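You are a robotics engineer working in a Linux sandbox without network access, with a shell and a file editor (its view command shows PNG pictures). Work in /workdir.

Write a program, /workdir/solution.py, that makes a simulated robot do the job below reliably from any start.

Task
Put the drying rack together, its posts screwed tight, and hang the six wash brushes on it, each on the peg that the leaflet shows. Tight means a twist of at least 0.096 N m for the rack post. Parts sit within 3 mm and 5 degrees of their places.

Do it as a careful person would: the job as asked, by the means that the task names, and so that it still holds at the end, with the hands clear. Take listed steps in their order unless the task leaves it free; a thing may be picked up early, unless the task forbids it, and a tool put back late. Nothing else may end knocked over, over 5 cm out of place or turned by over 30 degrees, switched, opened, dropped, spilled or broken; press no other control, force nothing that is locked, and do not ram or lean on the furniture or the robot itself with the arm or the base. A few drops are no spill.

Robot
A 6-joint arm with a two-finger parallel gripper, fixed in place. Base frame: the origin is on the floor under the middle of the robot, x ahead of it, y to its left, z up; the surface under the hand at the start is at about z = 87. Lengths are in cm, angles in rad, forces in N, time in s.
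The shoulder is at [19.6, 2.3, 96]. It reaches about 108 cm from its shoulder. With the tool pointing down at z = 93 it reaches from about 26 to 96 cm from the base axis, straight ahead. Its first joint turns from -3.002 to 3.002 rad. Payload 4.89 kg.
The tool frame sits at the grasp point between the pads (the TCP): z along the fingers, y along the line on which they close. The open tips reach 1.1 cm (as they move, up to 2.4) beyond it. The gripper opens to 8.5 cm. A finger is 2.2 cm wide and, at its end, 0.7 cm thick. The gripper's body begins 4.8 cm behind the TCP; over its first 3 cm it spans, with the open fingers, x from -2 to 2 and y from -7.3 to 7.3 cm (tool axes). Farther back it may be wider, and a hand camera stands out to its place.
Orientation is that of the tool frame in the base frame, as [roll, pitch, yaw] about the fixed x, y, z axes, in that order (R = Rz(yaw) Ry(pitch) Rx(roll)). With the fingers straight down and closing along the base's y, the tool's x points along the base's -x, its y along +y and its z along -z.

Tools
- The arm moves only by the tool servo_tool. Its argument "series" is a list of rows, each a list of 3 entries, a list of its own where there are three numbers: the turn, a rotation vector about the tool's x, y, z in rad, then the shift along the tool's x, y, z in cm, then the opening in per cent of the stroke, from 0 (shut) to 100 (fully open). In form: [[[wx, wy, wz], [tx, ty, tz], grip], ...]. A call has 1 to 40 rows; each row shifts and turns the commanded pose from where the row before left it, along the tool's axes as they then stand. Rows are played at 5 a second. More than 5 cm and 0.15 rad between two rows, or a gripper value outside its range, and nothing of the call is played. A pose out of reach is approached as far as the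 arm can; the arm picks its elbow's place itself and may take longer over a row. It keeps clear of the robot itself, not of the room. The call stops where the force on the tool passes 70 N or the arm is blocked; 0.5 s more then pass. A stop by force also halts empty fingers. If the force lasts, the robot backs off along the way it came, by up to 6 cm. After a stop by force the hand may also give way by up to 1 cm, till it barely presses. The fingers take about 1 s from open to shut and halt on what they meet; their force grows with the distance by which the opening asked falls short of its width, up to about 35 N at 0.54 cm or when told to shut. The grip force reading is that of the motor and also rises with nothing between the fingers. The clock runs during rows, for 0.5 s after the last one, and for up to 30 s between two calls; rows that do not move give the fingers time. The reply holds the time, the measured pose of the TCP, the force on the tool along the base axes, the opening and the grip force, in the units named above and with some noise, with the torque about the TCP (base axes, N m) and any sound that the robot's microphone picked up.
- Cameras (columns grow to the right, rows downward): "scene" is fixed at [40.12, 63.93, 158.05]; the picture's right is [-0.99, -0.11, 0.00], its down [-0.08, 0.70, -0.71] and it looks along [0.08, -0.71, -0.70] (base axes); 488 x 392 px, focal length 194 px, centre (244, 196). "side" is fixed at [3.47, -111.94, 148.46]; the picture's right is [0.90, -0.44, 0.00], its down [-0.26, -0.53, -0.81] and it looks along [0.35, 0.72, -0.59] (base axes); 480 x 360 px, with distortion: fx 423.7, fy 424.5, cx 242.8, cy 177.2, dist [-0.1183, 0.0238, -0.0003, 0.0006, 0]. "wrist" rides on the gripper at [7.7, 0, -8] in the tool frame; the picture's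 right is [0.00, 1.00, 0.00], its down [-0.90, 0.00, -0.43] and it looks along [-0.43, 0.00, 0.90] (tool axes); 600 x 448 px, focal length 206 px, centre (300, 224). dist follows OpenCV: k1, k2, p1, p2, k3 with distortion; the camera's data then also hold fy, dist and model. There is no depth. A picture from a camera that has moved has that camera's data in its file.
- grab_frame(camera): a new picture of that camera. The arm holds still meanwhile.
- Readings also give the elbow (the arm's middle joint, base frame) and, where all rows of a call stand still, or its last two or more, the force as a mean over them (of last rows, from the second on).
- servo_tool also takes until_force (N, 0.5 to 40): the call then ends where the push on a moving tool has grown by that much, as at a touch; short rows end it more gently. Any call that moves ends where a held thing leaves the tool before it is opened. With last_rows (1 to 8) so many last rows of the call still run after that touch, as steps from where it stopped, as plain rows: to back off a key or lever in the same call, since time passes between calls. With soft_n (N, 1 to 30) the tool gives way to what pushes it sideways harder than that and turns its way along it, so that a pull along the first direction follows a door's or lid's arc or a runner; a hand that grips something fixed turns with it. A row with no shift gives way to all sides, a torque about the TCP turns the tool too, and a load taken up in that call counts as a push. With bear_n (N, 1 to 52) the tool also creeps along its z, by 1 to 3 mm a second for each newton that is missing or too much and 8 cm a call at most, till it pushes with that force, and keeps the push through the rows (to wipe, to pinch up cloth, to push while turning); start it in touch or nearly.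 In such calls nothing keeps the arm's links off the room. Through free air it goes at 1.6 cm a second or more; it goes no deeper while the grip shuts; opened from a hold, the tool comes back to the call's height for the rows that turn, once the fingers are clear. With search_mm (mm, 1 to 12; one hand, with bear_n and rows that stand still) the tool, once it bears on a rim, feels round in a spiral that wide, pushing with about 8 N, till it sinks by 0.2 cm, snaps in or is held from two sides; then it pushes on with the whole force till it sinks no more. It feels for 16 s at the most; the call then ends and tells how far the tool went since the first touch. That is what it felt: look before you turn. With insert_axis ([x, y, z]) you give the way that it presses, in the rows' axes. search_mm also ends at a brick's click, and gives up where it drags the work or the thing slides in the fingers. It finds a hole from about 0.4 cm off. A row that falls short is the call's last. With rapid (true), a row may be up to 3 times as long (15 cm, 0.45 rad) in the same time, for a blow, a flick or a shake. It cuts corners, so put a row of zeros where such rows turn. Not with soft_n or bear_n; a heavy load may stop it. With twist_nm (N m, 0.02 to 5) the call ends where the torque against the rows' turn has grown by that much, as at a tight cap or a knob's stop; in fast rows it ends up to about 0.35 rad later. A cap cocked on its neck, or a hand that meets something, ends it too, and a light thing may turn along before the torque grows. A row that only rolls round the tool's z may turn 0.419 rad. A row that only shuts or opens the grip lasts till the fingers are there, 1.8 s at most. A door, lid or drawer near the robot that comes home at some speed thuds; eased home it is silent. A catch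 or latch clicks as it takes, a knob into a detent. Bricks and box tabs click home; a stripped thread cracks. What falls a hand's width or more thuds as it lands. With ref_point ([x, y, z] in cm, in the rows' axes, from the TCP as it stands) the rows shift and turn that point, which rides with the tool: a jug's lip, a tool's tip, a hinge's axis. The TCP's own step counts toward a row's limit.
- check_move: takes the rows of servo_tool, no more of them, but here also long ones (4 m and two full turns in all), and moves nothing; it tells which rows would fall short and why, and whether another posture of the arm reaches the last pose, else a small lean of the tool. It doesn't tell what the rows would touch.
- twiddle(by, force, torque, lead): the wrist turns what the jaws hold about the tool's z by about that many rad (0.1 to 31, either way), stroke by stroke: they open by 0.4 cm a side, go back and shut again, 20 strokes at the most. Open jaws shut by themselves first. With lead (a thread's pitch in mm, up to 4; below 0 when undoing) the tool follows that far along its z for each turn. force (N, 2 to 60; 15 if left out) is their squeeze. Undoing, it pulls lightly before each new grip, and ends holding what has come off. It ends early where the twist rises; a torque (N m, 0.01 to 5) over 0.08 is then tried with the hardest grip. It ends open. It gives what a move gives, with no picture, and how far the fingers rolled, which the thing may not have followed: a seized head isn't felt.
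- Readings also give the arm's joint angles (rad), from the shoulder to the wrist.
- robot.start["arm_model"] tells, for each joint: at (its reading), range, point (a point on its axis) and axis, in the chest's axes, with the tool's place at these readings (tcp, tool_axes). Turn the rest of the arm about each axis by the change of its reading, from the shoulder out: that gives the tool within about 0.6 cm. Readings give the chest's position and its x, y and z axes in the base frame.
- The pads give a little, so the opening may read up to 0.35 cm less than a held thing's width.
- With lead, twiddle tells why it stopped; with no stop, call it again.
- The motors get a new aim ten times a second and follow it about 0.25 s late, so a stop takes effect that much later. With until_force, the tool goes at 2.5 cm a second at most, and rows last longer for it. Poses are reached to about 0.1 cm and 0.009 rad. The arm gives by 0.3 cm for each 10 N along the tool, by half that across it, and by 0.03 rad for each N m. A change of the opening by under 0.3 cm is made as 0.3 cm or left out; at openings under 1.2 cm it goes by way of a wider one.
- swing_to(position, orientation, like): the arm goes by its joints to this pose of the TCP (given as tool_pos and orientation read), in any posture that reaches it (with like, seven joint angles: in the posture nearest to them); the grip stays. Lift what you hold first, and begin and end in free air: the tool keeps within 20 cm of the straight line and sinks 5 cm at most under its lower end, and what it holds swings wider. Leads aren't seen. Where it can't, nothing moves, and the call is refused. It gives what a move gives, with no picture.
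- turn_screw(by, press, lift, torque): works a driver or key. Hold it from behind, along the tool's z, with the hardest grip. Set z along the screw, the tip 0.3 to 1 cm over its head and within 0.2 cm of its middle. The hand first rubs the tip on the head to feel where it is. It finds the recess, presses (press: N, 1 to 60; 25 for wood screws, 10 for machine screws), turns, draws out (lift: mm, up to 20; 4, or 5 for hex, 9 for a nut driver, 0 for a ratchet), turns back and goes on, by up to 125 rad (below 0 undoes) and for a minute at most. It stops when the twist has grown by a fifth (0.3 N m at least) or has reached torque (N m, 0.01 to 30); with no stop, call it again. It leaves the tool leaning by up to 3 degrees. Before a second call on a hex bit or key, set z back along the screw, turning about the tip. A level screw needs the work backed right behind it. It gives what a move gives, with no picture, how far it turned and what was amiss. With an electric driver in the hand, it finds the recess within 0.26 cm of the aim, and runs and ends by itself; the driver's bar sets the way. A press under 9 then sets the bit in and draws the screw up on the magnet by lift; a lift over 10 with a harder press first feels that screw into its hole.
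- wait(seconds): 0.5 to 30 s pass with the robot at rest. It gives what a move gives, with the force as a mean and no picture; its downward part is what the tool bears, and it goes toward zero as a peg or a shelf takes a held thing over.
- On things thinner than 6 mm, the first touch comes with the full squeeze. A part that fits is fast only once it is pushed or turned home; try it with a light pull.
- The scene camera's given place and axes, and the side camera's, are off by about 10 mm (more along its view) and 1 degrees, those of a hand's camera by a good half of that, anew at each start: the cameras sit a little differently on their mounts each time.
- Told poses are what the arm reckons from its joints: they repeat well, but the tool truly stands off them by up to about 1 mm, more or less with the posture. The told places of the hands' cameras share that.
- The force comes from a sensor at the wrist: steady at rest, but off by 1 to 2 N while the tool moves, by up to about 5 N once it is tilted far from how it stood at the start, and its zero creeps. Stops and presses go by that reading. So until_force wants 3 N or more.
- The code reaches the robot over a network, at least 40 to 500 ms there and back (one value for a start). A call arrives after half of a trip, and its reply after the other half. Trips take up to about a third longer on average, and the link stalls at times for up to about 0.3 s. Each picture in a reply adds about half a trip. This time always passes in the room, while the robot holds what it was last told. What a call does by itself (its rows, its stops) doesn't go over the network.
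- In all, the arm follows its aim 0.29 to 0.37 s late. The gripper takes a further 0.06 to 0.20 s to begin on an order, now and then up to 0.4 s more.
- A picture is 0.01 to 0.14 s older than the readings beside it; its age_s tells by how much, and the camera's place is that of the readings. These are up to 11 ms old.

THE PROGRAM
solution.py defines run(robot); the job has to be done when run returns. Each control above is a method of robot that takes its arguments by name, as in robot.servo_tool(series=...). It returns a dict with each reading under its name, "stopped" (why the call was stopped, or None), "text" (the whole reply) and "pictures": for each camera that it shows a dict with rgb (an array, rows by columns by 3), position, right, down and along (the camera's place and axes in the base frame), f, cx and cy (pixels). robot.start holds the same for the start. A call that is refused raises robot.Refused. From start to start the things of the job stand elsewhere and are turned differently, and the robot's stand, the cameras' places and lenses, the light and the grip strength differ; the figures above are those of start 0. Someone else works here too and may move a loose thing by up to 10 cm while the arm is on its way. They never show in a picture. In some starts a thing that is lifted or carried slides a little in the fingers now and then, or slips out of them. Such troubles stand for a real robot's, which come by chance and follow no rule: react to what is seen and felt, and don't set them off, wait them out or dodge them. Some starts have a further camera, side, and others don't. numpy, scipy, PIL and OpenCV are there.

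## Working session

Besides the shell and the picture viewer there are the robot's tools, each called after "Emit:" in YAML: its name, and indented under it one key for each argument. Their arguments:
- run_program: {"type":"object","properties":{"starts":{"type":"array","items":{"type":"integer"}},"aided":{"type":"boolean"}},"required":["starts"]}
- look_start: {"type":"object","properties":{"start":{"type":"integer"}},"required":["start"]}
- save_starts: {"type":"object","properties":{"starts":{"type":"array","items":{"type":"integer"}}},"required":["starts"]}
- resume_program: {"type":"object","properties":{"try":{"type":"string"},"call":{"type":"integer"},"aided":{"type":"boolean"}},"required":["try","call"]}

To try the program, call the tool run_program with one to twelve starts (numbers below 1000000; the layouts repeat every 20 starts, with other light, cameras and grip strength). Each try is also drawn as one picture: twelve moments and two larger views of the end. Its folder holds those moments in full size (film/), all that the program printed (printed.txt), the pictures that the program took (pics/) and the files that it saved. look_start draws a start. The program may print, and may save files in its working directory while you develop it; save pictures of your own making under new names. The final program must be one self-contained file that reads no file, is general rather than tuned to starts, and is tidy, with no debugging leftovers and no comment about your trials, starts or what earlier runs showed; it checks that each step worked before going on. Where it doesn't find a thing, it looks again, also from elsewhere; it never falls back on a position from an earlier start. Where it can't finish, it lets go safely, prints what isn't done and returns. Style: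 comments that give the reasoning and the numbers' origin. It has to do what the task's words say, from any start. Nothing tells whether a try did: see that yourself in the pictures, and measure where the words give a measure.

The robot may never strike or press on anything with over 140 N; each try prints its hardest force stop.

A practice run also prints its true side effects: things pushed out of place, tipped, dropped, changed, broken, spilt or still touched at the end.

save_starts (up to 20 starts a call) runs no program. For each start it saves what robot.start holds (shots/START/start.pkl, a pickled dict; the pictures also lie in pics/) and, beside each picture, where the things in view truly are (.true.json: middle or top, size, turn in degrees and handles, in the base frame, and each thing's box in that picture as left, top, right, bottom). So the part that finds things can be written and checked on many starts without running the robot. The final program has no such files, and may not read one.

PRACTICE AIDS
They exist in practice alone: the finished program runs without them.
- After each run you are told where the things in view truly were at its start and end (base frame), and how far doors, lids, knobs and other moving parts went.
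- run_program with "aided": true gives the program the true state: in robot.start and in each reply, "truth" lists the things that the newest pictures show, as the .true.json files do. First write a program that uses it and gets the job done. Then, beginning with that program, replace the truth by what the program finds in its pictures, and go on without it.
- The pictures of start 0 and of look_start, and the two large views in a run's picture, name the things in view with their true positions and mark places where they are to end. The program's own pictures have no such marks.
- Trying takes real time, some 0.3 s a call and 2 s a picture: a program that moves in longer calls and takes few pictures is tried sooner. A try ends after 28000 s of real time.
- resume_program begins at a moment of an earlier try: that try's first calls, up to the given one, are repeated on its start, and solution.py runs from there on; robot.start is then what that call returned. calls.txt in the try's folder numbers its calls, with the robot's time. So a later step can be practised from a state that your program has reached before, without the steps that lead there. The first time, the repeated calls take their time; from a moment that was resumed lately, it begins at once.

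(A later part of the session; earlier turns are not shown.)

```bash
cd /workdir && wc -l src/*.py && ls runs | tail -12 && cat src/a_geom.py src/b_arm.py
```

```text
    86 src/a_geom.py
   179 src/b_arm.py
    84 src/c_search.py
   375 src/c_vision.py
   161 src/d_parts.py
   119 src/e_room.py
    35 src/exp_head.py
   369 src/f_bench.py
   450 src/g_job.py
    64 src/x_dev.py
    16 src/x_exp.py
    18 src/y1.py
    26 src/y2.py
    25 src/y3.py
    27 src/y4.py
    22 src/y5.py
    29 src/y6.py
    19 src/y7.py
    11 src/y8.py
  2115 total
018_start14
018_start16
018_start17
018_start19
018_start4
018_start7
019_start0
019_start20
019_start24
019_start25
019_start4
019_start5
import copy
import itertools

import cv2
import numpy as np
from scipy.linalg import eigh
from scipy.ndimage import gaussian_filter1d, maximum_filter, maximum_filter1d
from scipy.optimize import least_squares
from scipy.spatial.transform import Rotation

# ---------------------------------------------------------------------------------------------
# Poses: 4 x 4 matrices, cm and rad.
# ---------------------------------------------------------------------------------------------
X, Y, Z = np.eye(3)
inv = np.linalg.inv
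norm = np.linalg.norm


def pose(place=(0, 0, 0), turn=None):
    T = np.eye(4)
    T[:3, 3] = place
    if turn is not None:
        T[:3, :3] = turn
    return T


def shift(x=0.0, y=0.0, z=0.0):
    return pose((x, y, z))


def spin(axis, angle):
    return pose(turn=Rotation.from_rotvec(np.multiply(axis, angle)).as_matrix())


def nudge(step):
    """The small move given as three shifts and a rotation vector."""
    return pose(step[:3], Rotation.from_rotvec(step[3:]).as_matrix())


def step_between(A, B):
    """The step, in A's axes, for which A @ nudge(step) is B."""
    D = inv(A) @ B
    return np.r_[D[:3, 3], Rotation.from_matrix(D[:3, :3]).as_rotvec()]


def apply(T, points):
    return np.asarray(points, float) @ T[:3, :3].T + T[:3, 3]


def unit(v):
    return v / np.maximum(norm(v, axis=-1, keepdims=True), 1e-9)


def wrap(angle):
    return (angle + np.pi) % (2 * np.pi) - np.pi


def heading(T):
    return np.arctan2(T[1, 0], T[0, 0])


def level(x, y, z, yaw):
    return shift(x, y, z) @ spin(Z, yaw)


def bearing(v):
    return np.arctan2(v[1], v[0])


def apart(A, B):
    return norm(A[:3, 3] - B[:3, 3])


def lean(T):
    """The angle between a pose's z and the vertical."""
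    return np.arccos(np.clip(T[2, 2], -1, 1))


def block(low, high, T=np.eye(4)):
    """A box between two corners in T's axes, as its middle's pose and its half sizes."""
    low, high = np.array(low, float), np.array(high, float)
    return T @ pose((low + high) / 2), (high - low) / 2


# Fingers straight down, with the camera on the side of the x axis.
DOWN = spin(X, np.pi)


# ---------------------------------------------------------------------------------------------
# The arm: kinematics, and moves given as poses in the base frame.
# ---------------------------------------------------------------------------------------------
class Trouble(Exception):
    """A step did not go as it should; the message says what was seen or felt."""


class Missing(Trouble):
    """A thing was looked for all over the desk, and not found."""


class Chain:
    """The six joints, in the posture that the arm starts in: elbow up, wrist not flipped."""

    def __init__(self, start):
        model = start["arm_model"]
        point = np.array(model["point"], float) + start["chest position"]
        axis = np.array(model["axis"], float)
        across = axis[1]

        def in_plane(v):
            return norm(v - across * (v @ across))

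        wrist = point[5] + axis[5] * ((point[6] - point[5]) @ axis[5])
        self.foot = point[0]
        self.upper, self.fore = in_plane(point[3] - point[1]), in_plane(point[4] - point[3])
        self.shoulder_side = (point[1] - point[0]) @ across
        self.elbow_side = (point[3] - point[0]) @ across
        self.wrist_side = (wrist - point[0]) @ across
        self.wrist_link = in_plane(wrist - point[4])
        self.hand = norm(np.array(model["tcp"]) + start["chest position"] - wrist)
        self.low, self.high = np.array(model["range"], float)[[0, 1, 3, 4, 5, 6]].T

    def joints(self, T):
        """The joint angles for a pose of the TCP, or None where the arm is too short."""
        z = T[:3, 2]
        wrist = T[:3, 3] - self.hand * z - self.foot
        radius = np.hypot(wrist[0], wrist[1])
        if radius < self.wrist_side + 1:
            return None
        q1 = np.arctan2(wrist[1], wrist[0]) - np.arcsin(self.wrist_side / radius)
        out, across = self._plane(q1)
        q5 = np.arccos(np.clip(-z @ across, -1, 1))
        link = unit(np.cross(z, across))
        ahead, up = (wrist - self.wrist_link * link) @ out, (wrist - self.wrist_link * link)[2]
        bend = (ahead ** 2 + up ** 2 - self.upper ** 2 - self.fore ** 2) / (2 * self.upper * self.fore)
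        if abs(bend) > 1:
            return None
        q3 = np.arccos(bend)
        q2 = np.arctan2(ahead, up) - np.arctan2(self.fore * np.sin(q3), self.upper + self.fore * bend)
        q4 = q2 + q3 - np.arctan2(-link[2], link @ out)
        q6 = np.arctan2(np.cross(-link, T[:3, 0]) @ z, -link @ T[:3, 0])
        return np.array([q1, q2, q3, q4, q5, q6])

    def spare(self, q):
        """How far the joint nearest to its limit is from it."""
        return -1.0 if q is None else min((q - self.low).min(), (self.high - q).min())

    def radius(self, z):
        """How far from the foot the tool gets pointing down at height z, with the elbow bent by 0.4 rad."""
        stretch = np.cos(0.4 / 2) * (self.upper + self.fore)
        return np.hypot(np.sqrt(stretch ** 2 - (z + self.hand - self.foot[2]) ** 2) + self.wrist_link, self.wrist_side)

    def turn(self, q):
        """The tool's axes at these joint angles."""
        out, across = self._plane(q[0])
        pitch = q[1] + q[2] - q[3]
        link = np.cos(pitch) * out - np.sin(pitch) * Z
        z = np.sin(q[4]) * np.cross(across, link) - np.cos(q[4]) * across
        x = -np.cos(q[5]) * link - np.sin(q[5]) * np.cross(z, link)
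        return np.c_[x, np.cross(z, x), z]

    def spheres(self, T, q):
        """Rows of x, y, z and radius that cover the forearm and the wrist."""
        out, across = self._plane(q[0])
        wrist = T[:3, 3] - self.hand * T[:3, 2]
        middle = wrist - self.wrist_link * unit(np.cross(T[:3, 2], across))
        fore_end = middle - (self.wrist_side - self.elbow_side) * across
        elbow = self.foot + self.upper * (np.sin(q[1]) * out + np.cos(q[1]) * Z) + self.elbow_side * across
        links = ((wrist, middle, 3), (middle, fore_end, 4), (fore_end, elbow, 9))
        centres = np.vstack([np.linspace(a, b, count) for a, b, count in links])
        return np.c_[centres, np.full(len(centres), 5.8)]

    @staticmethod
    def _plane(q1):
        return np.array([np.cos(q1), np.sin(q1), 0]), np.array([-np.sin(q1), np.cos(q1), 0])


STROKE = 8.5  # cm between the open fingers


class Arm:
    """Keeps the readings and the commanded pose, from which the rows of each call go on."""

    def __init__(self, robot):
        self.robot = robot
        self.chain = Chain(robot.start)
        self.read(robot.start)
        self.aim = self.T.copy()
        self.opening = min(100 * self.width / STROKE, 100.0)

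    def read(self, reply):
        self.reply = reply
        self.T = pose(reply["tool_pos"], Rotation.from_euler("xyz", reply["orientation"]).as_matrix())
        self.force = np.array(reply["contact_force"], float)
        self.width = float(reply["grip_width"])
        self.stopped = reply.get("stopped") or ""
        self.emptied = "left the tool" in self.stopped
        return reply

    def adopt(self, reply):
        """Take the readings of a call that moved the commanded pose by itself."""
        self.read(reply)
        self.aim = self.T.copy()
        return reply

    def play(self, poses, settle=1, **options):
        """Go through these poses, one a row. True unless the call was stopped."""
        rows = []
        for T in list(poses) + [poses[-1] if len(poses) else self.aim] * settle:
            step = step_between(self.aim, T)
            rows.append([step[3:].tolist(), step[:3].tolist(), self.opening])
            self.aim = T
        for first in range(0, len(rows), 40):
            self.read(self.robot.servo_tool(series=rows[first:first + 40], **options))
            if self.stopped:
                self.aim = self.T.copy()
                if self.emptied:
                    raise Trouble("it slipped out of the fingers")
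                return False
        return True

    def way(self, start, goal, stride=3.0, swing=0.12):
        """Poses along the straight line, turning the way round that the last joint allows."""
        a, b = self.chain.joints(start), self.chain.joints(goal)
        step = step_between(start, goal)
        if norm(step[3:]) < 0.3 or a is None or b is None:
            def turn(s):
                return (start @ nudge(step * s))[:3, :3]
        else:
            def turn(s):
                return self.chain.turn(a + (b - a) * s)
        fine = Rotation.from_matrix([turn(s) for s in np.linspace(0, 1, 13)])
        angle = 12 * (fine[:-1].inv() * fine[1:]).magnitude().max()
        count = int(np.ceil(max(apart(start, goal) / stride, angle / swing, 1)))
        return [pose(start[:3, 3] + (goal[:3, 3] - start[:3, 3]) * s, turn(s))
                for s in np.arange(1, count) / count] + [goal]

    def route(self, goals, **pace):
        poses = [self.aim]
        for goal in goals:
            poses += self.way(poses[-1], goal, **pace)
        return poses[1:]

    def go(self, *goals, **pace):
        """A move through free air. If it meets something, the hand goes a little way back."""
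        poses = [self.aim] + self.route(goals, **pace)
        if not self.play(poses[1:]) or apart(self.T, goals[-1]) > 0.6:
            why = self.stopped or "it fell %.1f cm short" % apart(self.T, goals[-1])
            self.aim = self.T.copy()
            if norm(self.force) > 20 or "force" in why:
                came = poses[:1 + int(np.argmin([norm(step_between(self.T, T) * (1, 1, 1, 20, 20, 20)) for T in poses]))]
                self.play(self.route(came[-2:][::-1], stride=1.0))
            raise Trouble("the arm did not get through: %s" % why.split(";")[0])
        # The arm stands within half a step (0.05 cm, 0.0045 rad) of its aim. Any more is sag or
        # drift, which the next move is to make good.
        gap, turn = self.T[:3, 3] - self.aim[:3, 3], step_between(self.aim, self.T)[3:]
        self.aim = pose(gap - np.clip(gap, -0.06, 0.06)) @ self.aim @ spin(turn - np.clip(turn, -0.006, 0.006), 1)

    def feel(self, goal, force, stride=0.3):
        """A slow move that ends at a touch. True if it touched."""
        return not self.play(self.route([goal], stride=stride, swing=0.03), until_force=force)

    def fingers(self, width):
        self.opening = float(np.clip(100 * width / STROKE, 0, 100))
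        self.play([], settle=2)
        return self.width
```

```bash
cd /workdir && cat src/e_room.py src/d_parts.py
```

```text
# ---------------------------------------------------------------------------------------------
# Keeping clear: the arm is a set of spheres, what stands about is a set of boxes.
# ---------------------------------------------------------------------------------------------
# The robot's own camera mast and its head, triangulated in pictures of the scene camera.
MAST = [block((-11.7, -18.9, 80), (-7.7, -14.9, 160)), block((-11, -21, 151), (3, -7, 162))]


def hand_spheres(width):
    """Rows of x, y, z and radius, in the tool's axes: fingers, links, body and camera."""
    half, tip = width / 2, tip_reach(width)
    finger = [(x, half + 0.4, tip - back, 0.42) for x in (-0.75, 0, 0.75) for back in (0.38, 1.2)]
    finger += [(0, half + 1.0, tip - 2.6, 1.2), (0, half + 1.5, tip - 4.5, 1.8),
               (0, half / 2 + 3.0, -4.6, 2.2), (0, 4.3, -7.0, 2.5)]
    body = [(0, 0, -7.6, 3.0), (0, 0, -11.0, 4.2), (0, 0, -15.0, 4.2), (0, 0, -19.0, 4.5),
            (8.3, 0, -9.3, 2.9), (5.0, 0, -11.5, 2.2)]
    return np.vstack([finger, np.multiply(finger, (1, -1, 1, 1)), body])


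def frame_points(blocks):
    """Spheres of no size over the boxes' edges and faces: they stand for a part that moves."""
    points = np.vstack([apply(middle, box(*[np.linspace(-h, h, 2 + int(2 * h / 1.7)) for h in half]))
                        for middle, half in blocks])
    return np.c_[points, np.zeros(len(points))]


class Room:
    """Gaps between the arm, with what it holds, and a set of boxes, the first being the table."""

    MARGIN = 1.2  # cm: rows cut corners, and the boxes' places are known only so well

    def __init__(self, arm, blocks, load=None, width=None):
        self.arm = arm
        self.reserve = 0.0  # rad that the joints keep in hand, beyond the least
        blocks = blocks + MAST
        self.into = np.array([inv(middle) for middle, _ in blocks])
        self.half = np.array([half for _, half in blocks])
        self.hand = hand_spheres(arm.width if width is None else width)
        if load is not None:
            self.hand = np.vstack([self.hand, load])

    def distances(self, spheres):
        """The gap from each box to the nearest of these spheres."""
        out = np.abs(spheres[:, :3] @ self.into[:, :3, :3].transpose(0, 2, 1)
                     + self.into[:, None, :3, 3]) - self.half[:, None]
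        return (norm(np.maximum(out, 0), axis=2) + np.minimum(out.max(2), 0) - spheres[:, 3]).min(1)

    def gaps(self, T):
        """The gap to each box and the joint angles; None for a pose that the arm can't take, or
        only with its elbow or its wrist all but straight."""
        q = self.arm.chain.joints(T)
        if q is None or min(self.arm.chain.spare(q) - 0.03, q[2] - 0.28, abs(np.sin(q[4])) - 0.15) < self.reserve:
            return None, None
        hand = np.c_[apply(T, self.hand[:, :3]), self.hand[:, 3]]
        return self.distances(np.vstack([hand, self.arm.chain.spheres(T, q)])), q

    def gap(self, *poses):
        """The least gap at these poses; far below zero if one of them is out of reach. The table
        is known to within 0.1 cm, so any gap to it counts as ample."""
        least = np.inf
        for T in poses:
            gaps = self.gaps(T)[0]
            if gaps is None or gaps[0] < 0:
                return -100.0
            least = min(least, gaps[1:].min())
        return least

    def passes(self, start, goal, least):
        last = self.arm.chain.joints(start)
        for T in self.arm.way(start, goal, stride=1.2, swing=0.08):
            gaps, q = self.gaps(T)
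            if gaps is None or (gaps < least).any() or (last is not None and np.abs(q - last).max() > 0.5):
                return False
            last = q
        return True

    def path(self, start, goal, heights, stations):
        """The shortest clear way: straight, or backing off, rising and passing by a station."""
        here, there = self.gaps(start)[0], self.gaps(goal)[0]
        if there is None or there.min() < -0.1:
            return None
        # The hand may leave, or come to, a box that is nearer than the margin, but no nearer.
        least = np.minimum(self.MARGIN, there if here is None else np.minimum(here, there)) - 0.15

        def raised(T, z):
            return pose((T[0, 3], T[1, 3], max(T[2, 3], z)), T[:3, :3])

        ways = []
        for z, back, fore in itertools.product([0, *heights], (0, 6), (0, 6)):
            leave, come = start @ shift(z=-back), goal @ shift(z=-fore)
            a, b = raised(leave, z), raised(come, z)
            middles = [[], [pose(a[:3, 3], b[:3, :3])], [pose(b[:3, 3], a[:3, :3])]]
            for x, y in stations:
                spot = (x, y, max(a[2, 3], b[2, 3]))
                middles.append([pose(spot, a[:3, :3]), pose(spot, b[:3, :3])])
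            ways += [[start, leave, a, *middle, b, come, goal] for middle in middles]
        ways = [[start] + [b for a, b in zip(way, way[1:]) if not np.allclose(a, b)] for way in ways]
        ways.sort(key=lambda way: sum(apart(a, b) + 2.0 for a, b in zip(way, way[1:])))
        known = {}

        def clear(a, b):
            key = a.tobytes() + b.tobytes()
            if key not in known:
                known[key] = self.passes(a, b, least)
            return known[key]

        return next((way[1:] or [goal] for way in ways if all(map(clear, way, way[1:]))), None)


def hand_turn(side, tilt=0.0):
    """Fingers down with the camera toward the heading `side`, then tipped toward the camera."""
    return spin(Z, side) @ spin(Y, -tilt) @ DOWN


def gaze(mount, target, turn, distance):
    """The tool's pose that shows the target 15 degrees over the picture's middle, off the fingers."""
    sight = apply(mount, distance * np.array([0, -np.sin(0.26), np.cos(0.26)]))
    return pose(np.asarray(target) - turn[:3, :3] @ sight, turn[:3, :3])


# ---------------------------------------------------------------------------------------------
# The parts. Sizes were measured in close pictures of them, in cm.
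# ---------------------------------------------------------------------------------------------
WHITE = np.array([0.3, -0.15, 0.16])  # its tone, less that of the table


class Part:
    """What a kind of thing looks like, the boxes that it fills, and how it may be held.

    `paint` are points on its plain faces and `tint` is their tone less the table's. `rests` are
    the ways in which it lies on the table. `even` says that half a turn about z leaves it the
    same. `grain` is the step, in cm, of a search for it.
    """

    def __init__(self, name, edges, boxes, paint, tint, grips=(), rests=(np.eye(4),), even=False, grain=0.25):
        self.name, self.edges, self.boxes = name, Edges(edges), boxes
        self.paint, self.tint = np.array(paint, float), np.array(tint)
        self.grips, self.rests, self.even, self.grain = grips, rests, even, grain
        self.middle = (np.min(boxes, axis=(0, 1)) + np.max(boxes, axis=(0, 1))) / 2

    def likeness(self, tones):
        """Shade changes brightness by a half, and glare takes a tone a good part of the way to white."""
        spread = np.r_[0.5, np.full(2, 0.07 + 0.25 * norm(self.tint[1:]))]
        tints = (self.tint, self.tint + 0.3 * (WHITE - self.tint))
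        return np.exp(-0.5 * np.minimum(*((((tones - tint) / spread) ** 2).sum(-1) for tint in tints)))

    def astray(self, A, B):
        """How far the part at pose A is from filling its place at pose B."""
        return norm(apply(A, self.paint)[:, None] - apply(B, self.paint), axis=2).min(1).max()

    def blocks(self, T):
        return [block(low, high, T) for low, high in self.boxes]


class Grip:
    """The tool's pose T in a part's axes, with the widths that go with it.

    In `frame` the fingers close along y, lean about y and reach down to the point `low`. They
    come open by `opening` from `clear` cm away, and then are told the width `shut`.
    """

    def __init__(self, low, width, opening, lean=0.0, flip=0.0, shut=0.0, clear=5.0, frame=np.eye(4)):
        tips = shift(*low) @ shift(z=1.1 * abs(np.sin(lean)))
        self.T = frame @ tips @ spin(Y, lean) @ spin(Z, flip) @ DOWN @ shift(z=-tip_reach(width))
        self.width, self.opening, self.shut, self.clear = width, opening, shut, clear


FLIPS = (0.0, np.pi)  # the camera to one side or the other
LEANS = (0.0, 0.35, -0.35)  # leaning gains 7 cm of reach
ROUND = np.radians([0, 30, -30, 60, -60, 90, -90, 120, -120, 150, -150, 180])

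# Base: origin under its middle, x to the right as seen from the front, y toward the studs. It
# is wider than the gripper opens, so it is held by the wall between its recesses; once the
# dishes are in, their end walls are pinched with it.
BASE_TOP, STUD_TOP, RECESS_FLOOR = 2.0, 3.2, 1.3
STUDS = ((-7.6, 2.4), (7.6, 2.4))
RECESSES = ((-5.8, -1.7), (5.8, -1.7))
BASE = Part(
    "base",
    np.vstack([prism(oblong(24.4, 9.8, 0.62), 0.4, BASE_TOP, pitch=0.3)]  # it stands on feet
              + [outline(oblong(11.16, 4.14, 0, x, y)[::-1], BASE_TOP, side=0.8, pitch=0.3) for x, y in RECESSES]
              + [rod((x, y, BASE_TOP + 0.1), (x, y, STUD_TOP - 0.2), 0.22, pitch=0.1) for x, y in STUDS]),
    [((-12.2, -4.9, 0), (12.2, 4.9, BASE_TOP))] + [((x - 0.25, y - 0.25, BASE_TOP), (x + 0.25, y + 0.25, STUD_TOP)) for x, y in STUDS],
    box(np.linspace(-11, 11, 23), (1.0, 1.6, 3.2, 4.2, -4.3), (BASE_TOP,)), (-0.6, -0.17, 0.21),
    [Grip((-1.2, 0, RECESS_FLOOR + 0.13), 0.44, 2.5, flip=flip, clear=4.0, frame=spin(Z, np.pi / 2)) for flip in FLIPS],
    grain=0.4)
FILLED_BASE_GRIPS = [Grip((-1.7, 0, RECESS_FLOOR + 0.5), 0.9, 2.8, lean, flip, clear=4.0, frame=spin(Z, np.pi / 2))
                     for lean in (0, 0.2, -0.2) for flip in FLIPS]

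# Dish: origin under its middle, x along it. The tips stay above the recess's 0.7 cm deep wall.
DISH_TOP = 1.7
DISH = Part(
    "dish",
    np.vstack([outline(oblong(11.0, 4.0, 0.5), DISH_TOP, side=1.4), outline(oblong(10.9, 3.9, 0.5), 0.05, -1, side=1.4),
               outline(oblong(10.5, 3.5, 0.28)[::-1], DISH_TOP, side=1.4)]),
    [((-5.5, -2, 0), (5.5, 2, DISH_TOP))],
    box(np.linspace(-4.5, 4.5, 13), (-1, 0, 1), (1.0,)), (0.3, -0.16, 0.18),
    [Grip((x, 0, 0.9), 4.0, 5.4, lean, flip, shut=3.6) for x in (0, 2.5, -2.5) for lean in LEANS for flip in FLIPS],
    even=True, grain=0.2)

# Post: origin in the middle of its foot, z up to the brass pin. Standing, it is taken from above,
# as deep as its pin allows; lying, it is taken from the side, with the camera toward its foot.
POST_SHOULDER, POST_TOP = 16.8, 18.8
POST = Part(
    "post",
    np.vstack([rod((0, 0, 0.2), (0, 0, POST_SHOULDER - 0.2), 0.99),
               outline(circle(0, 0, 0.95), POST_SHOULDER, side=3, pitch=0.15),
               outline(circle(0, 0, 0.97), 0, -1, side=3, pitch=0.15),
               rod((0, 0, POST_SHOULDER + 0.2), (0, 0, POST_TOP - 0.4), 0.38, pitch=0.1),
               outline(circle(0, 0, 0.24), POST_TOP, side=1, pitch=0.1)]),
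    [((-0.95, -0.95, 0), (0.95, 0.95, POST_SHOULDER)), ((-0.38, -0.38, POST_SHOULDER), (0.38, 0.38, POST_TOP))],
    box((0,), (0,), np.linspace(1, 16, 31)), (-0.2, 0.07, -0.15),
    [Grip((0, 0, POST_SHOULDER - 4.2), 2.0, 3.6, flip=flip, clear=7.2) for flip in ROUND]
    + [Grip((x, 0, -0.8), 2.0, 3.4, lean, np.pi, frame=spin(Y, -np.pi / 2)) for x in (12, 9, 15) for lean in (0.35, 0.6, 0.1)],
    [shift(z=1.0) @ spin(Y, np.pi / 2)])

# Holder: a slab with two pins, on which the posts stand at first.
HOLDER_TOP = 1.2
HOLDER = Part(
    "holder", prism(oblong(12.0, 5.6), 0, HOLDER_TOP),
    [((-6, -2.8, 0), (6, 2.8, HOLDER_TOP)), ((-3.5, -0.3, 0), (3.5, 0.3, 2.3))],
    box(np.linspace(-5.3, 5.3, 11), (-2, 2), (HOLDER_TOP,)), (-0.85, 0.155, -0.1), even=True, grain=0.3)

# Rail: origin under the middle of the bar, x along it, the pegs pointing to -y. A finger fits
# between two pegs.
RAIL_TOP, RAIL_HALF, PEG_HEIGHT, PEG_LENGTH = 1.6, 1.2, 0.8, 3.1
PEGS = [(k - 2.5) * 3.8 for k in range(6)]
PEG = np.vstack([rod((0, 0, 0.3), (0, 0, 2.5), 0.19), rod((0, 0, 2.75), (0, 0, 3.07), 0.29, 0.12, pitch=0.1),
                 outline(circle(0, 0, 0.29), 2.73, side=0.5, pitch=0.12)])
RAIL = Part(
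    "rail",
    np.vstack([prism(oblong(23.0, 2 * RAIL_HALF), 0.02, RAIL_TOP)]
              + [outline(circle(x, 0, 0.46), RAIL_TOP, pitch=0.1) for x, _ in STUDS]
              + [moved(shift(x, -RAIL_HALF, PEG_HEIGHT) @ spin(X, np.pi / 2), PEG) for x in PEGS]),
    [((-11.5, -RAIL_HALF, 0), (11.5, RAIL_HALF, RAIL_TOP))]
    + [((x - 0.2, -RAIL_HALF - PEG_LENGTH, 0.6), (x + 0.2, -RAIL_HALF, 1.0)) for x in PEGS],
    box(np.linspace(-6, 6, 13), (-0.6, 0, 0.6), (RAIL_TOP,)), (0.14, 0.01, -0.06),
    [Grip((x, 0, 0.28), 2.4, 4.0, lean, flip) for x in (0, 3.8, -3.8) for lean in (0, 0.25, -0.25) for flip in FLIPS])

# Brush: origin in the middle of its eye, x from the bristles to the eye, z through the flat side.
# At first the brushes lie across the two bars of a rest.
BRUSH_HALF, EYE_RADIUS, ON_REST = 0.33, 0.51, 1.55
REST_BARS = [((x - 0.5, -2.2, -ON_REST), (x + 0.5, 2.2, -0.35)) for x in (-1.15, -9.65)]


def brush(colour, width, length, tint):
    end, half = 0.94 - length, width / 2
    root, ferrule = end + 2.78, end + 4.62
    flank = np.array([(ferrule, half - 0.03), (ferrule + 0.55, half - 0.03), (ferrule + 2.05, 0.63),
                      (-4.5, 0.685), (-2.05, 0.59), (-0.52, 0.72)])
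    handle = np.vstack([flank * (1, -1), arc(0, 0, 0.87, -2.2, 2.2)[1:-1], flank[::-1]])
    bristles = [(root, half - 0.04), (end, half - 0.06), (end, 0.06 - half), (root, 0.04 - half)]
    edges = [prism(handle, -BRUSH_HALF, BRUSH_HALF, closed=False, pitch=0.15),
             prism(circle(0, 0, EYE_RADIUS)[::-1], -BRUSH_HALF, BRUSH_HALF, pitch=0.08),
             outline(bristles, 0.1, closed=False)]
    edges += [outline([(x, -half), (x, half)], 0.31, closed=False) for x in (root, ferrule)]
    boxes = [((ferrule + 1.3, -0.7, -BRUSH_HALF), (0.9, 0.7, BRUSH_HALF)),
             ((end, -half, -BRUSH_HALF), (ferrule + 1.3, half, BRUSH_HALF))]
    # The handle's belly is gripped with a lean: hanging it, the hand then points a little down,
    # which keeps the wrist off its straight, singular posture. On the table the tips go less deep.
    grips = [Grip((x, 0, low), 1.37, 2.7, lean) for x in (-4.5, -3.0) for low in (-0.88, -0.2) for lean in (0.35, 0.5, 0.2, 0.65)]
    grips += [Grip((x, 0, -0.2), 1.37, 2.7, lean, flip) for x in (-4.5, -2.2) for lean in (0, -0.35, 0.35) for flip in FLIPS]
    return Part(colour + " brush", np.vstack(edges), boxes, box(np.linspace(ferrule + 0.5, -1, 20), (-0.25, 0.25), (0,)),
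                tint, grips, [shift(z=BRUSH_HALF)])


# In the order in which the leaflet shows them on the pegs, from left to right: widest first.
BRUSHES = [brush("red", 3.4, 15.1, (-0.75, 1.05, 0.02)), brush("yellow", 3.0, 14.7, (-0.42, 0.04, -1.4)),
           brush("green", 2.6, 14.3, (-0.6, -0.78, -0.26)), brush("blue", 2.2, 13.9, (-0.58, -0.67, 0.78)),
           brush("white", 1.8, 13.5, (0.3, -0.14, 0.14)), brush("black", 1.4, 13.1, (-1.15, -0.11, 0.16))]

# Seats in the base's axes.
DISH_SEATS = [shift(x, y, RECESS_FLOOR) for x, y in RECESSES]
POST_SEATS = [shift(x, y, BASE_TOP) for x, y in STUDS]
RAIL_SEAT = shift(0, STUDS[0][1], BASE_TOP + POST_SHOULDER)
# Seats in the rail's axes: eye up, flat side to the front, and half way along the peg, as in the
# leaflet. The brushes' weight tips the rail, which swings them back a little: hence the 0.05 cm.
BRUSH_SEATS = [pose((x, -RAIL_HALF - PEG_LENGTH / 2 - 0.05, PEG_HEIGHT), np.c_[Z, -X, -Y]) for x in PEGS]
EYE_PLAY = 0.3  # cm by which a brush's eye hangs below the middle of its peg
```

```bash
cd /workdir && cat src/f_bench.py
```

```text
# ---------------------------------------------------------------------------------------------
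# The bench: what is known to be where, how to get about, and how to look for things.
# ---------------------------------------------------------------------------------------------
# A doubt of a pose is four numbers: sideways and up in cm, tilt and turn in rad. One view tells
# little about depth, so a thing whose height is known is fitted in its plane only.
IN_PLANE = (0.4, 0.0, 0.0, 0.04)
TABLE = 87.0  # the height that the task gives; a touch finds it exactly


def raised(T, height):
    return shift(z=height) @ T


class Thing:
    def __init__(self, part):
        self.part = part
        self.T = None  # where it was last seen
        self.lost = True  # it isn't known to be there now
        self.seat = None  # its pose in the base's axes, once it is seen in its place
        self.tight = False  # of a post: the twist was felt
        self.tried = []  # the grips that it has been taken by

    @property
    def middle(self):
        return apply(self.T, self.part.middle)


class Bench:
    def __init__(self, robot):
        self.robot, self.arm = robot, Arm(robot)
        self.lens = None
        self.base, self.rail, self.holder = Thing(BASE), Thing(RAIL), Thing(HOLDER)
        self.dishes, self.posts = [Thing(DISH), Thing(DISH)], [Thing(POST), Thing(POST)]
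        self.brushes = [Thing(part) for part in BRUSHES]
        self.things = [self.base, *self.posts, self.holder, *self.dishes, self.rail, *self.brushes]
        self.held = self.grip = self.hold = None  # the thing in the hand, and the tool in its axes
        # The desk's axes are those of the base as first found, with y toward the leaflet. Until
        # then the whole table counts as filled to the leaflet's height, 26.5 cm.
        self.desk = shift(z=TABLE)
        self.fixtures = [block((-200, -200, -50), (200, 200, 27.5), self.desk)]
        self.rest_bars = {}

    @property
    def table(self):
        return self.desk[2, 3]

    def inward(self, place):
        """The heading from a place to the arm's foot: the camera's easiest side."""
        return bearing(self.arm.chain.foot[:2] - place[:2])

    def outward(self, place, angle):
        """The turn that leans the fingers at a place away from the foot, and so brings the wrist nearer."""
        return spin(apply(spin(Z, self.inward(place)), Y), angle)

    def from_front(self, place):
        """The side, counted from the inward one, that is the desk's front."""
        return wrap(heading(self.desk) - np.pi / 2 - self.inward(place))

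    # Getting about.

    def blocks(self, *without):
        return [one for thing in self.things if thing.T is not None and thing not in without
                for one in thing.part.blocks(thing.T)]

    def room(self, *without, width=None, loaded=True):
        """The room without some things; leaving out the base leaves out what sits on it."""
        if self.base in without:
            without += tuple(thing for thing in self.things if thing.seat is not None)
        load = frame_points(self.held.part.blocks(inv(self.hold))) if self.held and loaded else None
        blocks = self.fixtures + sum(self.rest_bars.values(), []) + self.blocks(self.held, *without)
        return Room(self.arm, blocks, load, width)

    def way_to(self, goal):
        foot = self.arm.chain.foot
        middle = bearing(goal[:3, 3] + self.arm.aim[:3, 3] - 2 * foot)
        stations = [apply(self.desk, (0, -12, 0))[:2], foot[:2] + 50 * np.array([np.cos(middle), np.sin(middle)])]
        return self.room().path(self.arm.aim, goal, self.table + np.array([6, 8, 11, 15, 20, 25, 31]), stations)

    def travel(self, goal, **pace):
        way = self.way_to(goal)
        if way is None:
            raise Trouble("no clear way leads to %s" % np.round(goal[:3, 3]))
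        self.arm.go(*way, **pace)

    # Looking.

    def snap(self):
        picture = self.robot.grab_frame(camera="wrist")["pictures"]["wrist"]
        if self.lens is None:
            self.lens = Lens(inv(self.arm.T) @ told_camera(picture))
        # The picture's axes are given more finely than the tool's angles.
        hand = pose(self.arm.T[:3, 3], (told_camera(picture) @ inv(self.lens.told))[:3, :3])
        if self.held:
            self.held.T = hand @ inv(self.hold)
        return View(picture, hand, self.arm.width, self.lens)

    def view_from(self, goal):
        """A view from this pose, or from as near to it as an empty hand gets. None if no way leads there."""
        way = self.way_to(goal)
        if way is None:
            return None
        try:
            self.arm.go(*way)
        except Trouble:
            if self.held:
                raise
        return self.snap()

    def look(self, target, distance, sides, tilt=0.0, most=1):
        """Views of a place from the first `most` of these sides that the arm can get to. The
        sides count from the inward one; where the arm is too short, the hand leans outward."""
        views, inward = [], self.inward(target)
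        for side in sides:
            room = self.room()
            turns = (self.outward(target, away) @ hand_turn(inward + side, tilt) for away in (0.0, 0.2, 0.4, 0.6))
            poses = (gaze(self.lens.mount, target, turn, distance) for turn in turns)
            taken = (self.view_from(T) for T in poses if room.gap(T, raised(T, -2)) > 2.0)
            views += itertools.islice(filter(None, taken), 1)
            if len(views) == most:
                break
        return views

    def measure(self, thing, T, views, doubt, pivot=None):
        """Fit a thing near T. The doubt holds about its middle, or, as six numbers, in the axes
        of a given pivot. The posts and the rail, once seated, count as part of the base."""
        part = thing.part
        if pivot is None:
            pivot, doubt = pose(part.middle, T[:3, :3].T), np.array(doubt)[[0, 0, 1, 2, 2, 3]]
        places = {other: other.T for other in self.things if not other.lost or other is self.base}
        places.update({other: T @ other.seat for other in self.things if thing is self.base and other.seat is not None})
        places[thing] = T
        joined = [other for other in (*self.posts, self.rail) if thing is self.base and other.seat is not None]
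        pairs = []
        for piece in [thing] + joined:
            edges = Edges(moved(inv(T @ pivot) @ places[piece], piece.part.edges.table))
            screens = sum((other.part.blocks(place) for other, place in places.items() if other is not piece), [])
            pairs += [(edges, view.behind(screens)) for view in views]
        found = fit(pairs, T @ pivot, doubt)
        found.T = found.T @ inv(pivot)
        paint = apply(found.T, part.paint)
        agree = [one for _, view in pairs[:len(views)]
                 for one in part.likeness(tone(view.colours(paint)) - view.wood)[view.shows(paint)]]
        found.likeness = np.sum(agree) / max(len(agree), 4)
        return found

    def follow(self, thing, T, views, doubts, pivot=None):
        """Fit a thing under ever wider doubts. It counts as having moved farther only if that
        fits clearly better: the fits of a thing that stood still differ by up to 0.07, or a few points."""
        best = None
        for doubt in doubts:
            found = self.measure(thing, T, views, doubt, pivot)
            if best is None or (found.score > best.score + 0.08 and found.hits > best.hits + 6):
                best = found
        return best

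    def settle(self, thing, T):
        """Note where a thing is. What sits on the base goes with it, and a brush that lies at
        the rest's height tells where the rest's bars are."""
        thing.T, thing.lost = T, False
        for other in self.things:
            if thing is self.base and other.seat is not None:
                other.T = T @ other.seat
        if thing in self.brushes and lean(T) < 0.03 and abs(T[2, 3] - self.table - ON_REST) < 0.15:
            self.rest_bars.setdefault(thing, [block(low, high, T) for low, high in REST_BARS])

    def plausible(self, thing, T):
        """On the desk, not one of the leaflet's drawings, and not in the place of its twin."""
        middle = apply(T, thing.part.middle)
        x, y, _ = apply(inv(self.desk), middle)
        twins = [other for other in self.things if other.part is thing.part and other is not thing and not other.lost]
        return (-55 < x < 35 and -35 < y < (5.5 if abs(x) < 18 else 28)
                and all(norm((twin.middle - middle)[:2]) > 1.7 for twin in twins))

    def spot(self, thing, views, centre, half, rests, doubt=IN_PLANE):
        """The fits that a search of these views leads to, best first. A rest of None is upright."""
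        fits = []
        for rest in rests:
            if rest is None:
                places = search_standing(0.99, self.table + 4, self.table + 16, views, centre, half)
                guesses = [shift(x, y, self.table + HOLDER_TOP) for x, y in places]
            else:
                guesses = search_lying(thing.part, raised(rest, self.table), views, centre, half)
            guesses = [T for T in guesses if self.plausible(thing, T)][:6]
            fits += [self.measure(thing, T, views, doubt) for T in guesses]
        return sorted((found for found in fits if self.plausible(thing, found.T)), key=lambda found: -found.merit)

    # Finding the desk, and the camera's true place.

    def sight_base(self, view, centre, half):
        """The base as one view shows it, while the camera's place is still in doubt."""
        guesses = search_lying(BASE, shift(z=self.table), [view], centre, half)[:4]
        fits = []
        for T in guesses + [self.base.T] * (not self.base.lost):
            T = self.measure(self.base, T, [view], (1.2, 2.0, 0.015, 0.03)).T
            fits.append(self.measure(self.base, T, [view], (0.1, 0.1, 0.1, 0.01, 0.01, 0.01), np.eye(4)))
        return max([found for found in fits if found.count > 200], key=lambda found: found.merit, default=Fit(None))

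    def sweep(self, direction):
        """A view outward from 50 cm off the foot, high over whatever stands on the table."""
        place = self.arm.chain.foot * (1, 1, 0) + (50 * np.cos(direction), 50 * np.sin(direction), self.table + 31)
        return self.view_from(pose(place) @ hand_turn(direction + np.pi, -0.35))

    def find_desk(self):
        foot = self.arm.chain.foot
        first = bearing(self.arm.T[:3, 3] - foot)
        self.base.lost = True
        for swing in (0.0, 0.5, -0.5, 1.0, -1.0, 1.5, -1.5, 2.0, -2.0):
            view = self.sweep(first + swing)
            if view is None:
                continue
            eye, along = view.camera[:3, 3], view.camera[:3, 2]
            found = self.sight_base(view, eye + along * (self.table - eye[2]) / along[2], 45)
            if found.merit > 0.45:
                view = self.sweep(bearing(found.T[:3, 3] - foot)) or view
                found = self.sight_base(view, found.T[:3, 3], 20)
            if found.merit > 0.55:
                break
        else:
            raise Trouble("the rack's base is nowhere to be seen")
        # Bare table shows in front of the base, and the leaflet behind it.
        T = level(*found.T[:2, 3], self.table, heading(found.T))
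        patch = box(np.linspace(-12, 12, 25), np.linspace(-20, -7, 14), (0,))

        def woodiness(desk):
            places = apply(desk, patch)
            hue = (tone(view.colours(places)) - view.wood)[view.shows(places), 1:]
            return np.sum(norm(hue, axis=1) < 0.07) / max(len(hue), 20)

        self.set_desk(max((T, T @ spin(Z, np.pi)), key=woodiness))
        self.settle(self.base, T)
        self.calibrate_camera()

    def set_desk(self, desk):
        """Box in the table, the wall and the leaflet, which leans back at 53 degrees from just
        behind the base. Until the survey, all to the left of the base counts as high as a post."""
        self.desk = desk
        self.fixtures = [block((-200, -32, -50), (200, 40, 0), desk), block((-200, 28, 0), (200, 60, 100), desk),
                         block((-27, 0, -20), (27, 36, 0), desk @ shift(y=6) @ spin(X, np.radians(53))),
                         block((-55, -14, 0), (-16, 30, 20.5), desk)]

    def calibrate_camera(self):
        """Sight the base from several sides, tilts and distances; from afar first, as the
        camera's error may put the base 3 cm from where it seems to be."""
        base, views = self.base, []
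        for distance, tilt, sides, most in ((32, 0.0, (0, 1.6, -1.6, 0.9, -0.9), 3), (28, 0.45, (0.3, -0.8, 1.2), 1),
                                            (18, 0.0, (-1.2, 1.2, 0, 2.0, -2.0), 2), (18, 0.45, (0.8, -0.5, 0), 1),
                                            (20, -0.25, (0, 0.8, -0.8), 1)):
            new = self.look(base.middle - 3 * self.desk[:3, 1], distance, sides, tilt, most)
            sightings = [(view, self.sight_base(view, base.middle, 16)) for view in new]
            sightings = self.sight_again(views, 0.4) + [pair for pair in sightings if pair[1].merit > 0.55]
            views = [view for view, _ in sightings]
            if len(sightings) >= 2:
                last = sightings[-1][1].T
                self.settle(base, calibrate(self.lens, level(*last[:2, 3], base.T[2, 3], heading(last)), sightings)[0])
                self.desk = raised(self.desk, base.T[2, 3] - self.table)
        self.lens.doubt_px = 4
        sightings = self.sight_again(views, 0.2)
        T, agreeing = calibrate(self.lens, base.T, sightings) if len(sightings) >= 5 else (None, 0)
        if agreeing < 5:
            self.lens, self.desk = Lens(self.lens.told), raised(self.desk, TABLE - self.table)
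            raise Trouble("only %d views of the base agree" % agreeing)
        self.settle(base, T)
        self.set_desk(T if T[:3, 1] @ self.desk[:3, 1] > 0 else T @ spin(Z, np.pi))
        # The views leave the height in doubt by 0.2 cm, and with it the camera's own; a touch doesn't.
        self.settle(base, calibrate(self.lens, raised(T, self.touch_base()), sightings, 0.01)[0])
        self.set_desk(base.T if base.T[:3, 1] @ self.desk[:3, 1] > 0 else base.T @ spin(Z, np.pi))

    def sight_again(self, views, doubt):
        fits = [fit([(BASE.edges, view)], self.base.T, np.repeat([doubt, doubt / 40], 3)) for view in views]
        return [(view, found) for view, found in zip(views, fits) if found.merit > 0.55]

    def touch_base(self):
        """How much higher than it looks a light touch finds the base's top, between the studs."""
        tips = tip_reach(self.arm.fingers(1.4))
        place = apply(self.base.T, (0, STUDS[0][1], BASE_TOP + tips))
        room, poses = self.room(), (pose(place) @ hand_turn(self.inward(place) + side) for side in ROUND)
        at = next((T for T in poses if room.gap(raised(T, 1.5), raised(T, 4)) > 1.0), None)
        if at is None:
            return 0.0
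        self.travel(raised(at, 1.5))
        touched = self.arm.feel(raised(at, -0.8), 4.0, stride=0.15)
        higher = self.arm.T[2, 3] - at[2, 3]
        self.arm.go(raised(at, 4))
        if not touched or higher > 0.7:
            raise Trouble("the base's top is not felt where it is seen")
        return higher

    # Finding the things.

    def overview(self, side=0.0):
        """Views of the desk's middle and of its left, from 40 cm and from the front."""
        views = []
        for place, swing in (((-2, -10, 0), 0.0), ((-26, -8, 0), 0.0), ((-18, -6, 0), -1.0)):
            target = apply(self.desk, place)
            front = self.from_front(target) + swing + side
            views += self.look(target, 40, (front, front + 0.5, front - 0.5, 0.0))
        return views

    def review(self, views, centre, half):
        """Check the loose things that these views show, and search them for those that are missing."""
        loose = [thing for thing in self.things if thing.seat is None and thing not in (self.base, self.held)]
        for thing in loose:
            if not thing.lost:
                found = self.measure(thing, thing.T, views, IN_PLANE)
                thing.lost = found.count > 100 and not found.good
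        for thing in loose:
            if thing.lost:
                rest = None if thing in self.posts else shift(z=ON_REST) if thing in self.brushes else np.eye(4)
                fits = self.spot(thing, views, centre, half, [rest])
                if fits and fits[0].merit > 0.52:
                    self.settle(thing, fits[0].T)

    def survey(self):
        self.review(self.overview(), apply(self.desk, (-12, -8, 0)), 36)
        for post in self.posts:
            if post.lost:
                self.find(post)
        # Behind the posts, 6 cm or more from them, stands a jar that is 18 cm high.
        behind = max(apply(inv(self.desk), post.middle)[1] for post in self.posts) + 5.0
        self.fixtures[-1] = block((-55, behind, 0), (-22, 30, 18.2), self.desk)
        for twins in (self.dishes, self.posts):
            twins.sort(key=lambda thing: np.inf if thing.lost else thing.middle @ self.desk[:3, 0])

    def find(self, thing):
        """Look for a thing that may not be where it was: first round there, then all over the desk."""
        part = thing.part
        rests = [raised(rest, z) for rest in part.rests for z in (0.0, 1.3)] + [None] * (part is POST)
        loose = 0.1 if thing is self.base else 1.0  # the base always lies flat on the table
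        for attempt in range(4):
            if attempt % 2 == 0 and thing.T is not None:
                centre, half = np.r_[thing.middle[:2], self.table], 22
                views = self.look(centre, 34, np.array([0.8, -0.8, 0, 0.4, -0.4]) + 0.3 * attempt, -0.1, 2)
            else:
                centre, half = apply(self.desk, (-10, -5, 0)), 42
                views = self.overview(0.35 * (attempt - 1))
            if not views:
                continue
            fits = []
            if thing.T is not None:
                doubts = [(far, far * loose, 0.1 * far * loose, 0.1 * far) for far in (0.5, 1.2)]
                fits = [self.follow(thing, thing.T, views, doubts)]
            if not fits or fits[0].merit < 0.58:
                fits += self.spot(thing, views, centre, half, rests, (0.6, 0.8 * loose, 0.1 * loose, 0.05))
            for guess in sorted((found for found in fits if found.merit > 0.3), key=lambda found: -found.merit)[:2]:
                thing.T = guess.T
                tilt = -0.25 if thing.middle[2] < self.table + 5 else -0.5
                close = self.look(thing.middle, 22, (0.8, -0.8, 0, 1.6, -1.6), tilt, 2) or views
                found = self.measure(thing, guess.T, views + close, (0.5, 0.8 * loose, 0.2 * loose, 0.05))
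                found = self.measure(thing, found.T, close, (0.2, 0.2 * loose, 0.05 * loose, 0.02))
                if found.merit > 0.5:
                    self.settle(thing, self.levelled(thing, found, close).T)
                    return self.review(views, centre, half)
        raise Missing("the %s is nowhere to be seen" % part.name)

    def levelled(self, thing, found, views):
        """The same fit with the thing lying flat or standing upright, unless that fits worse."""
        if thing is self.base:
            return Fit(level(*found.T[:2, 3], self.table, heading(found.T)))
        middle = pose(apply(found.T, thing.part.middle))
        for rest in [np.eye(4), *thing.part.rests]:
            up = found.T[:3, :3] @ rest[2, :3]
            if up[2] > 0.97:
                T = middle @ spin(unit(np.cross(up, Z)), np.arccos(min(up[2], 1))) @ inv(middle) @ found.T
                flat = self.measure(thing, T, views, (0.15, 0.15, 0.0, 0.02))
                if flat.merit > found.merit - 0.03:
                    return flat
        return found
```

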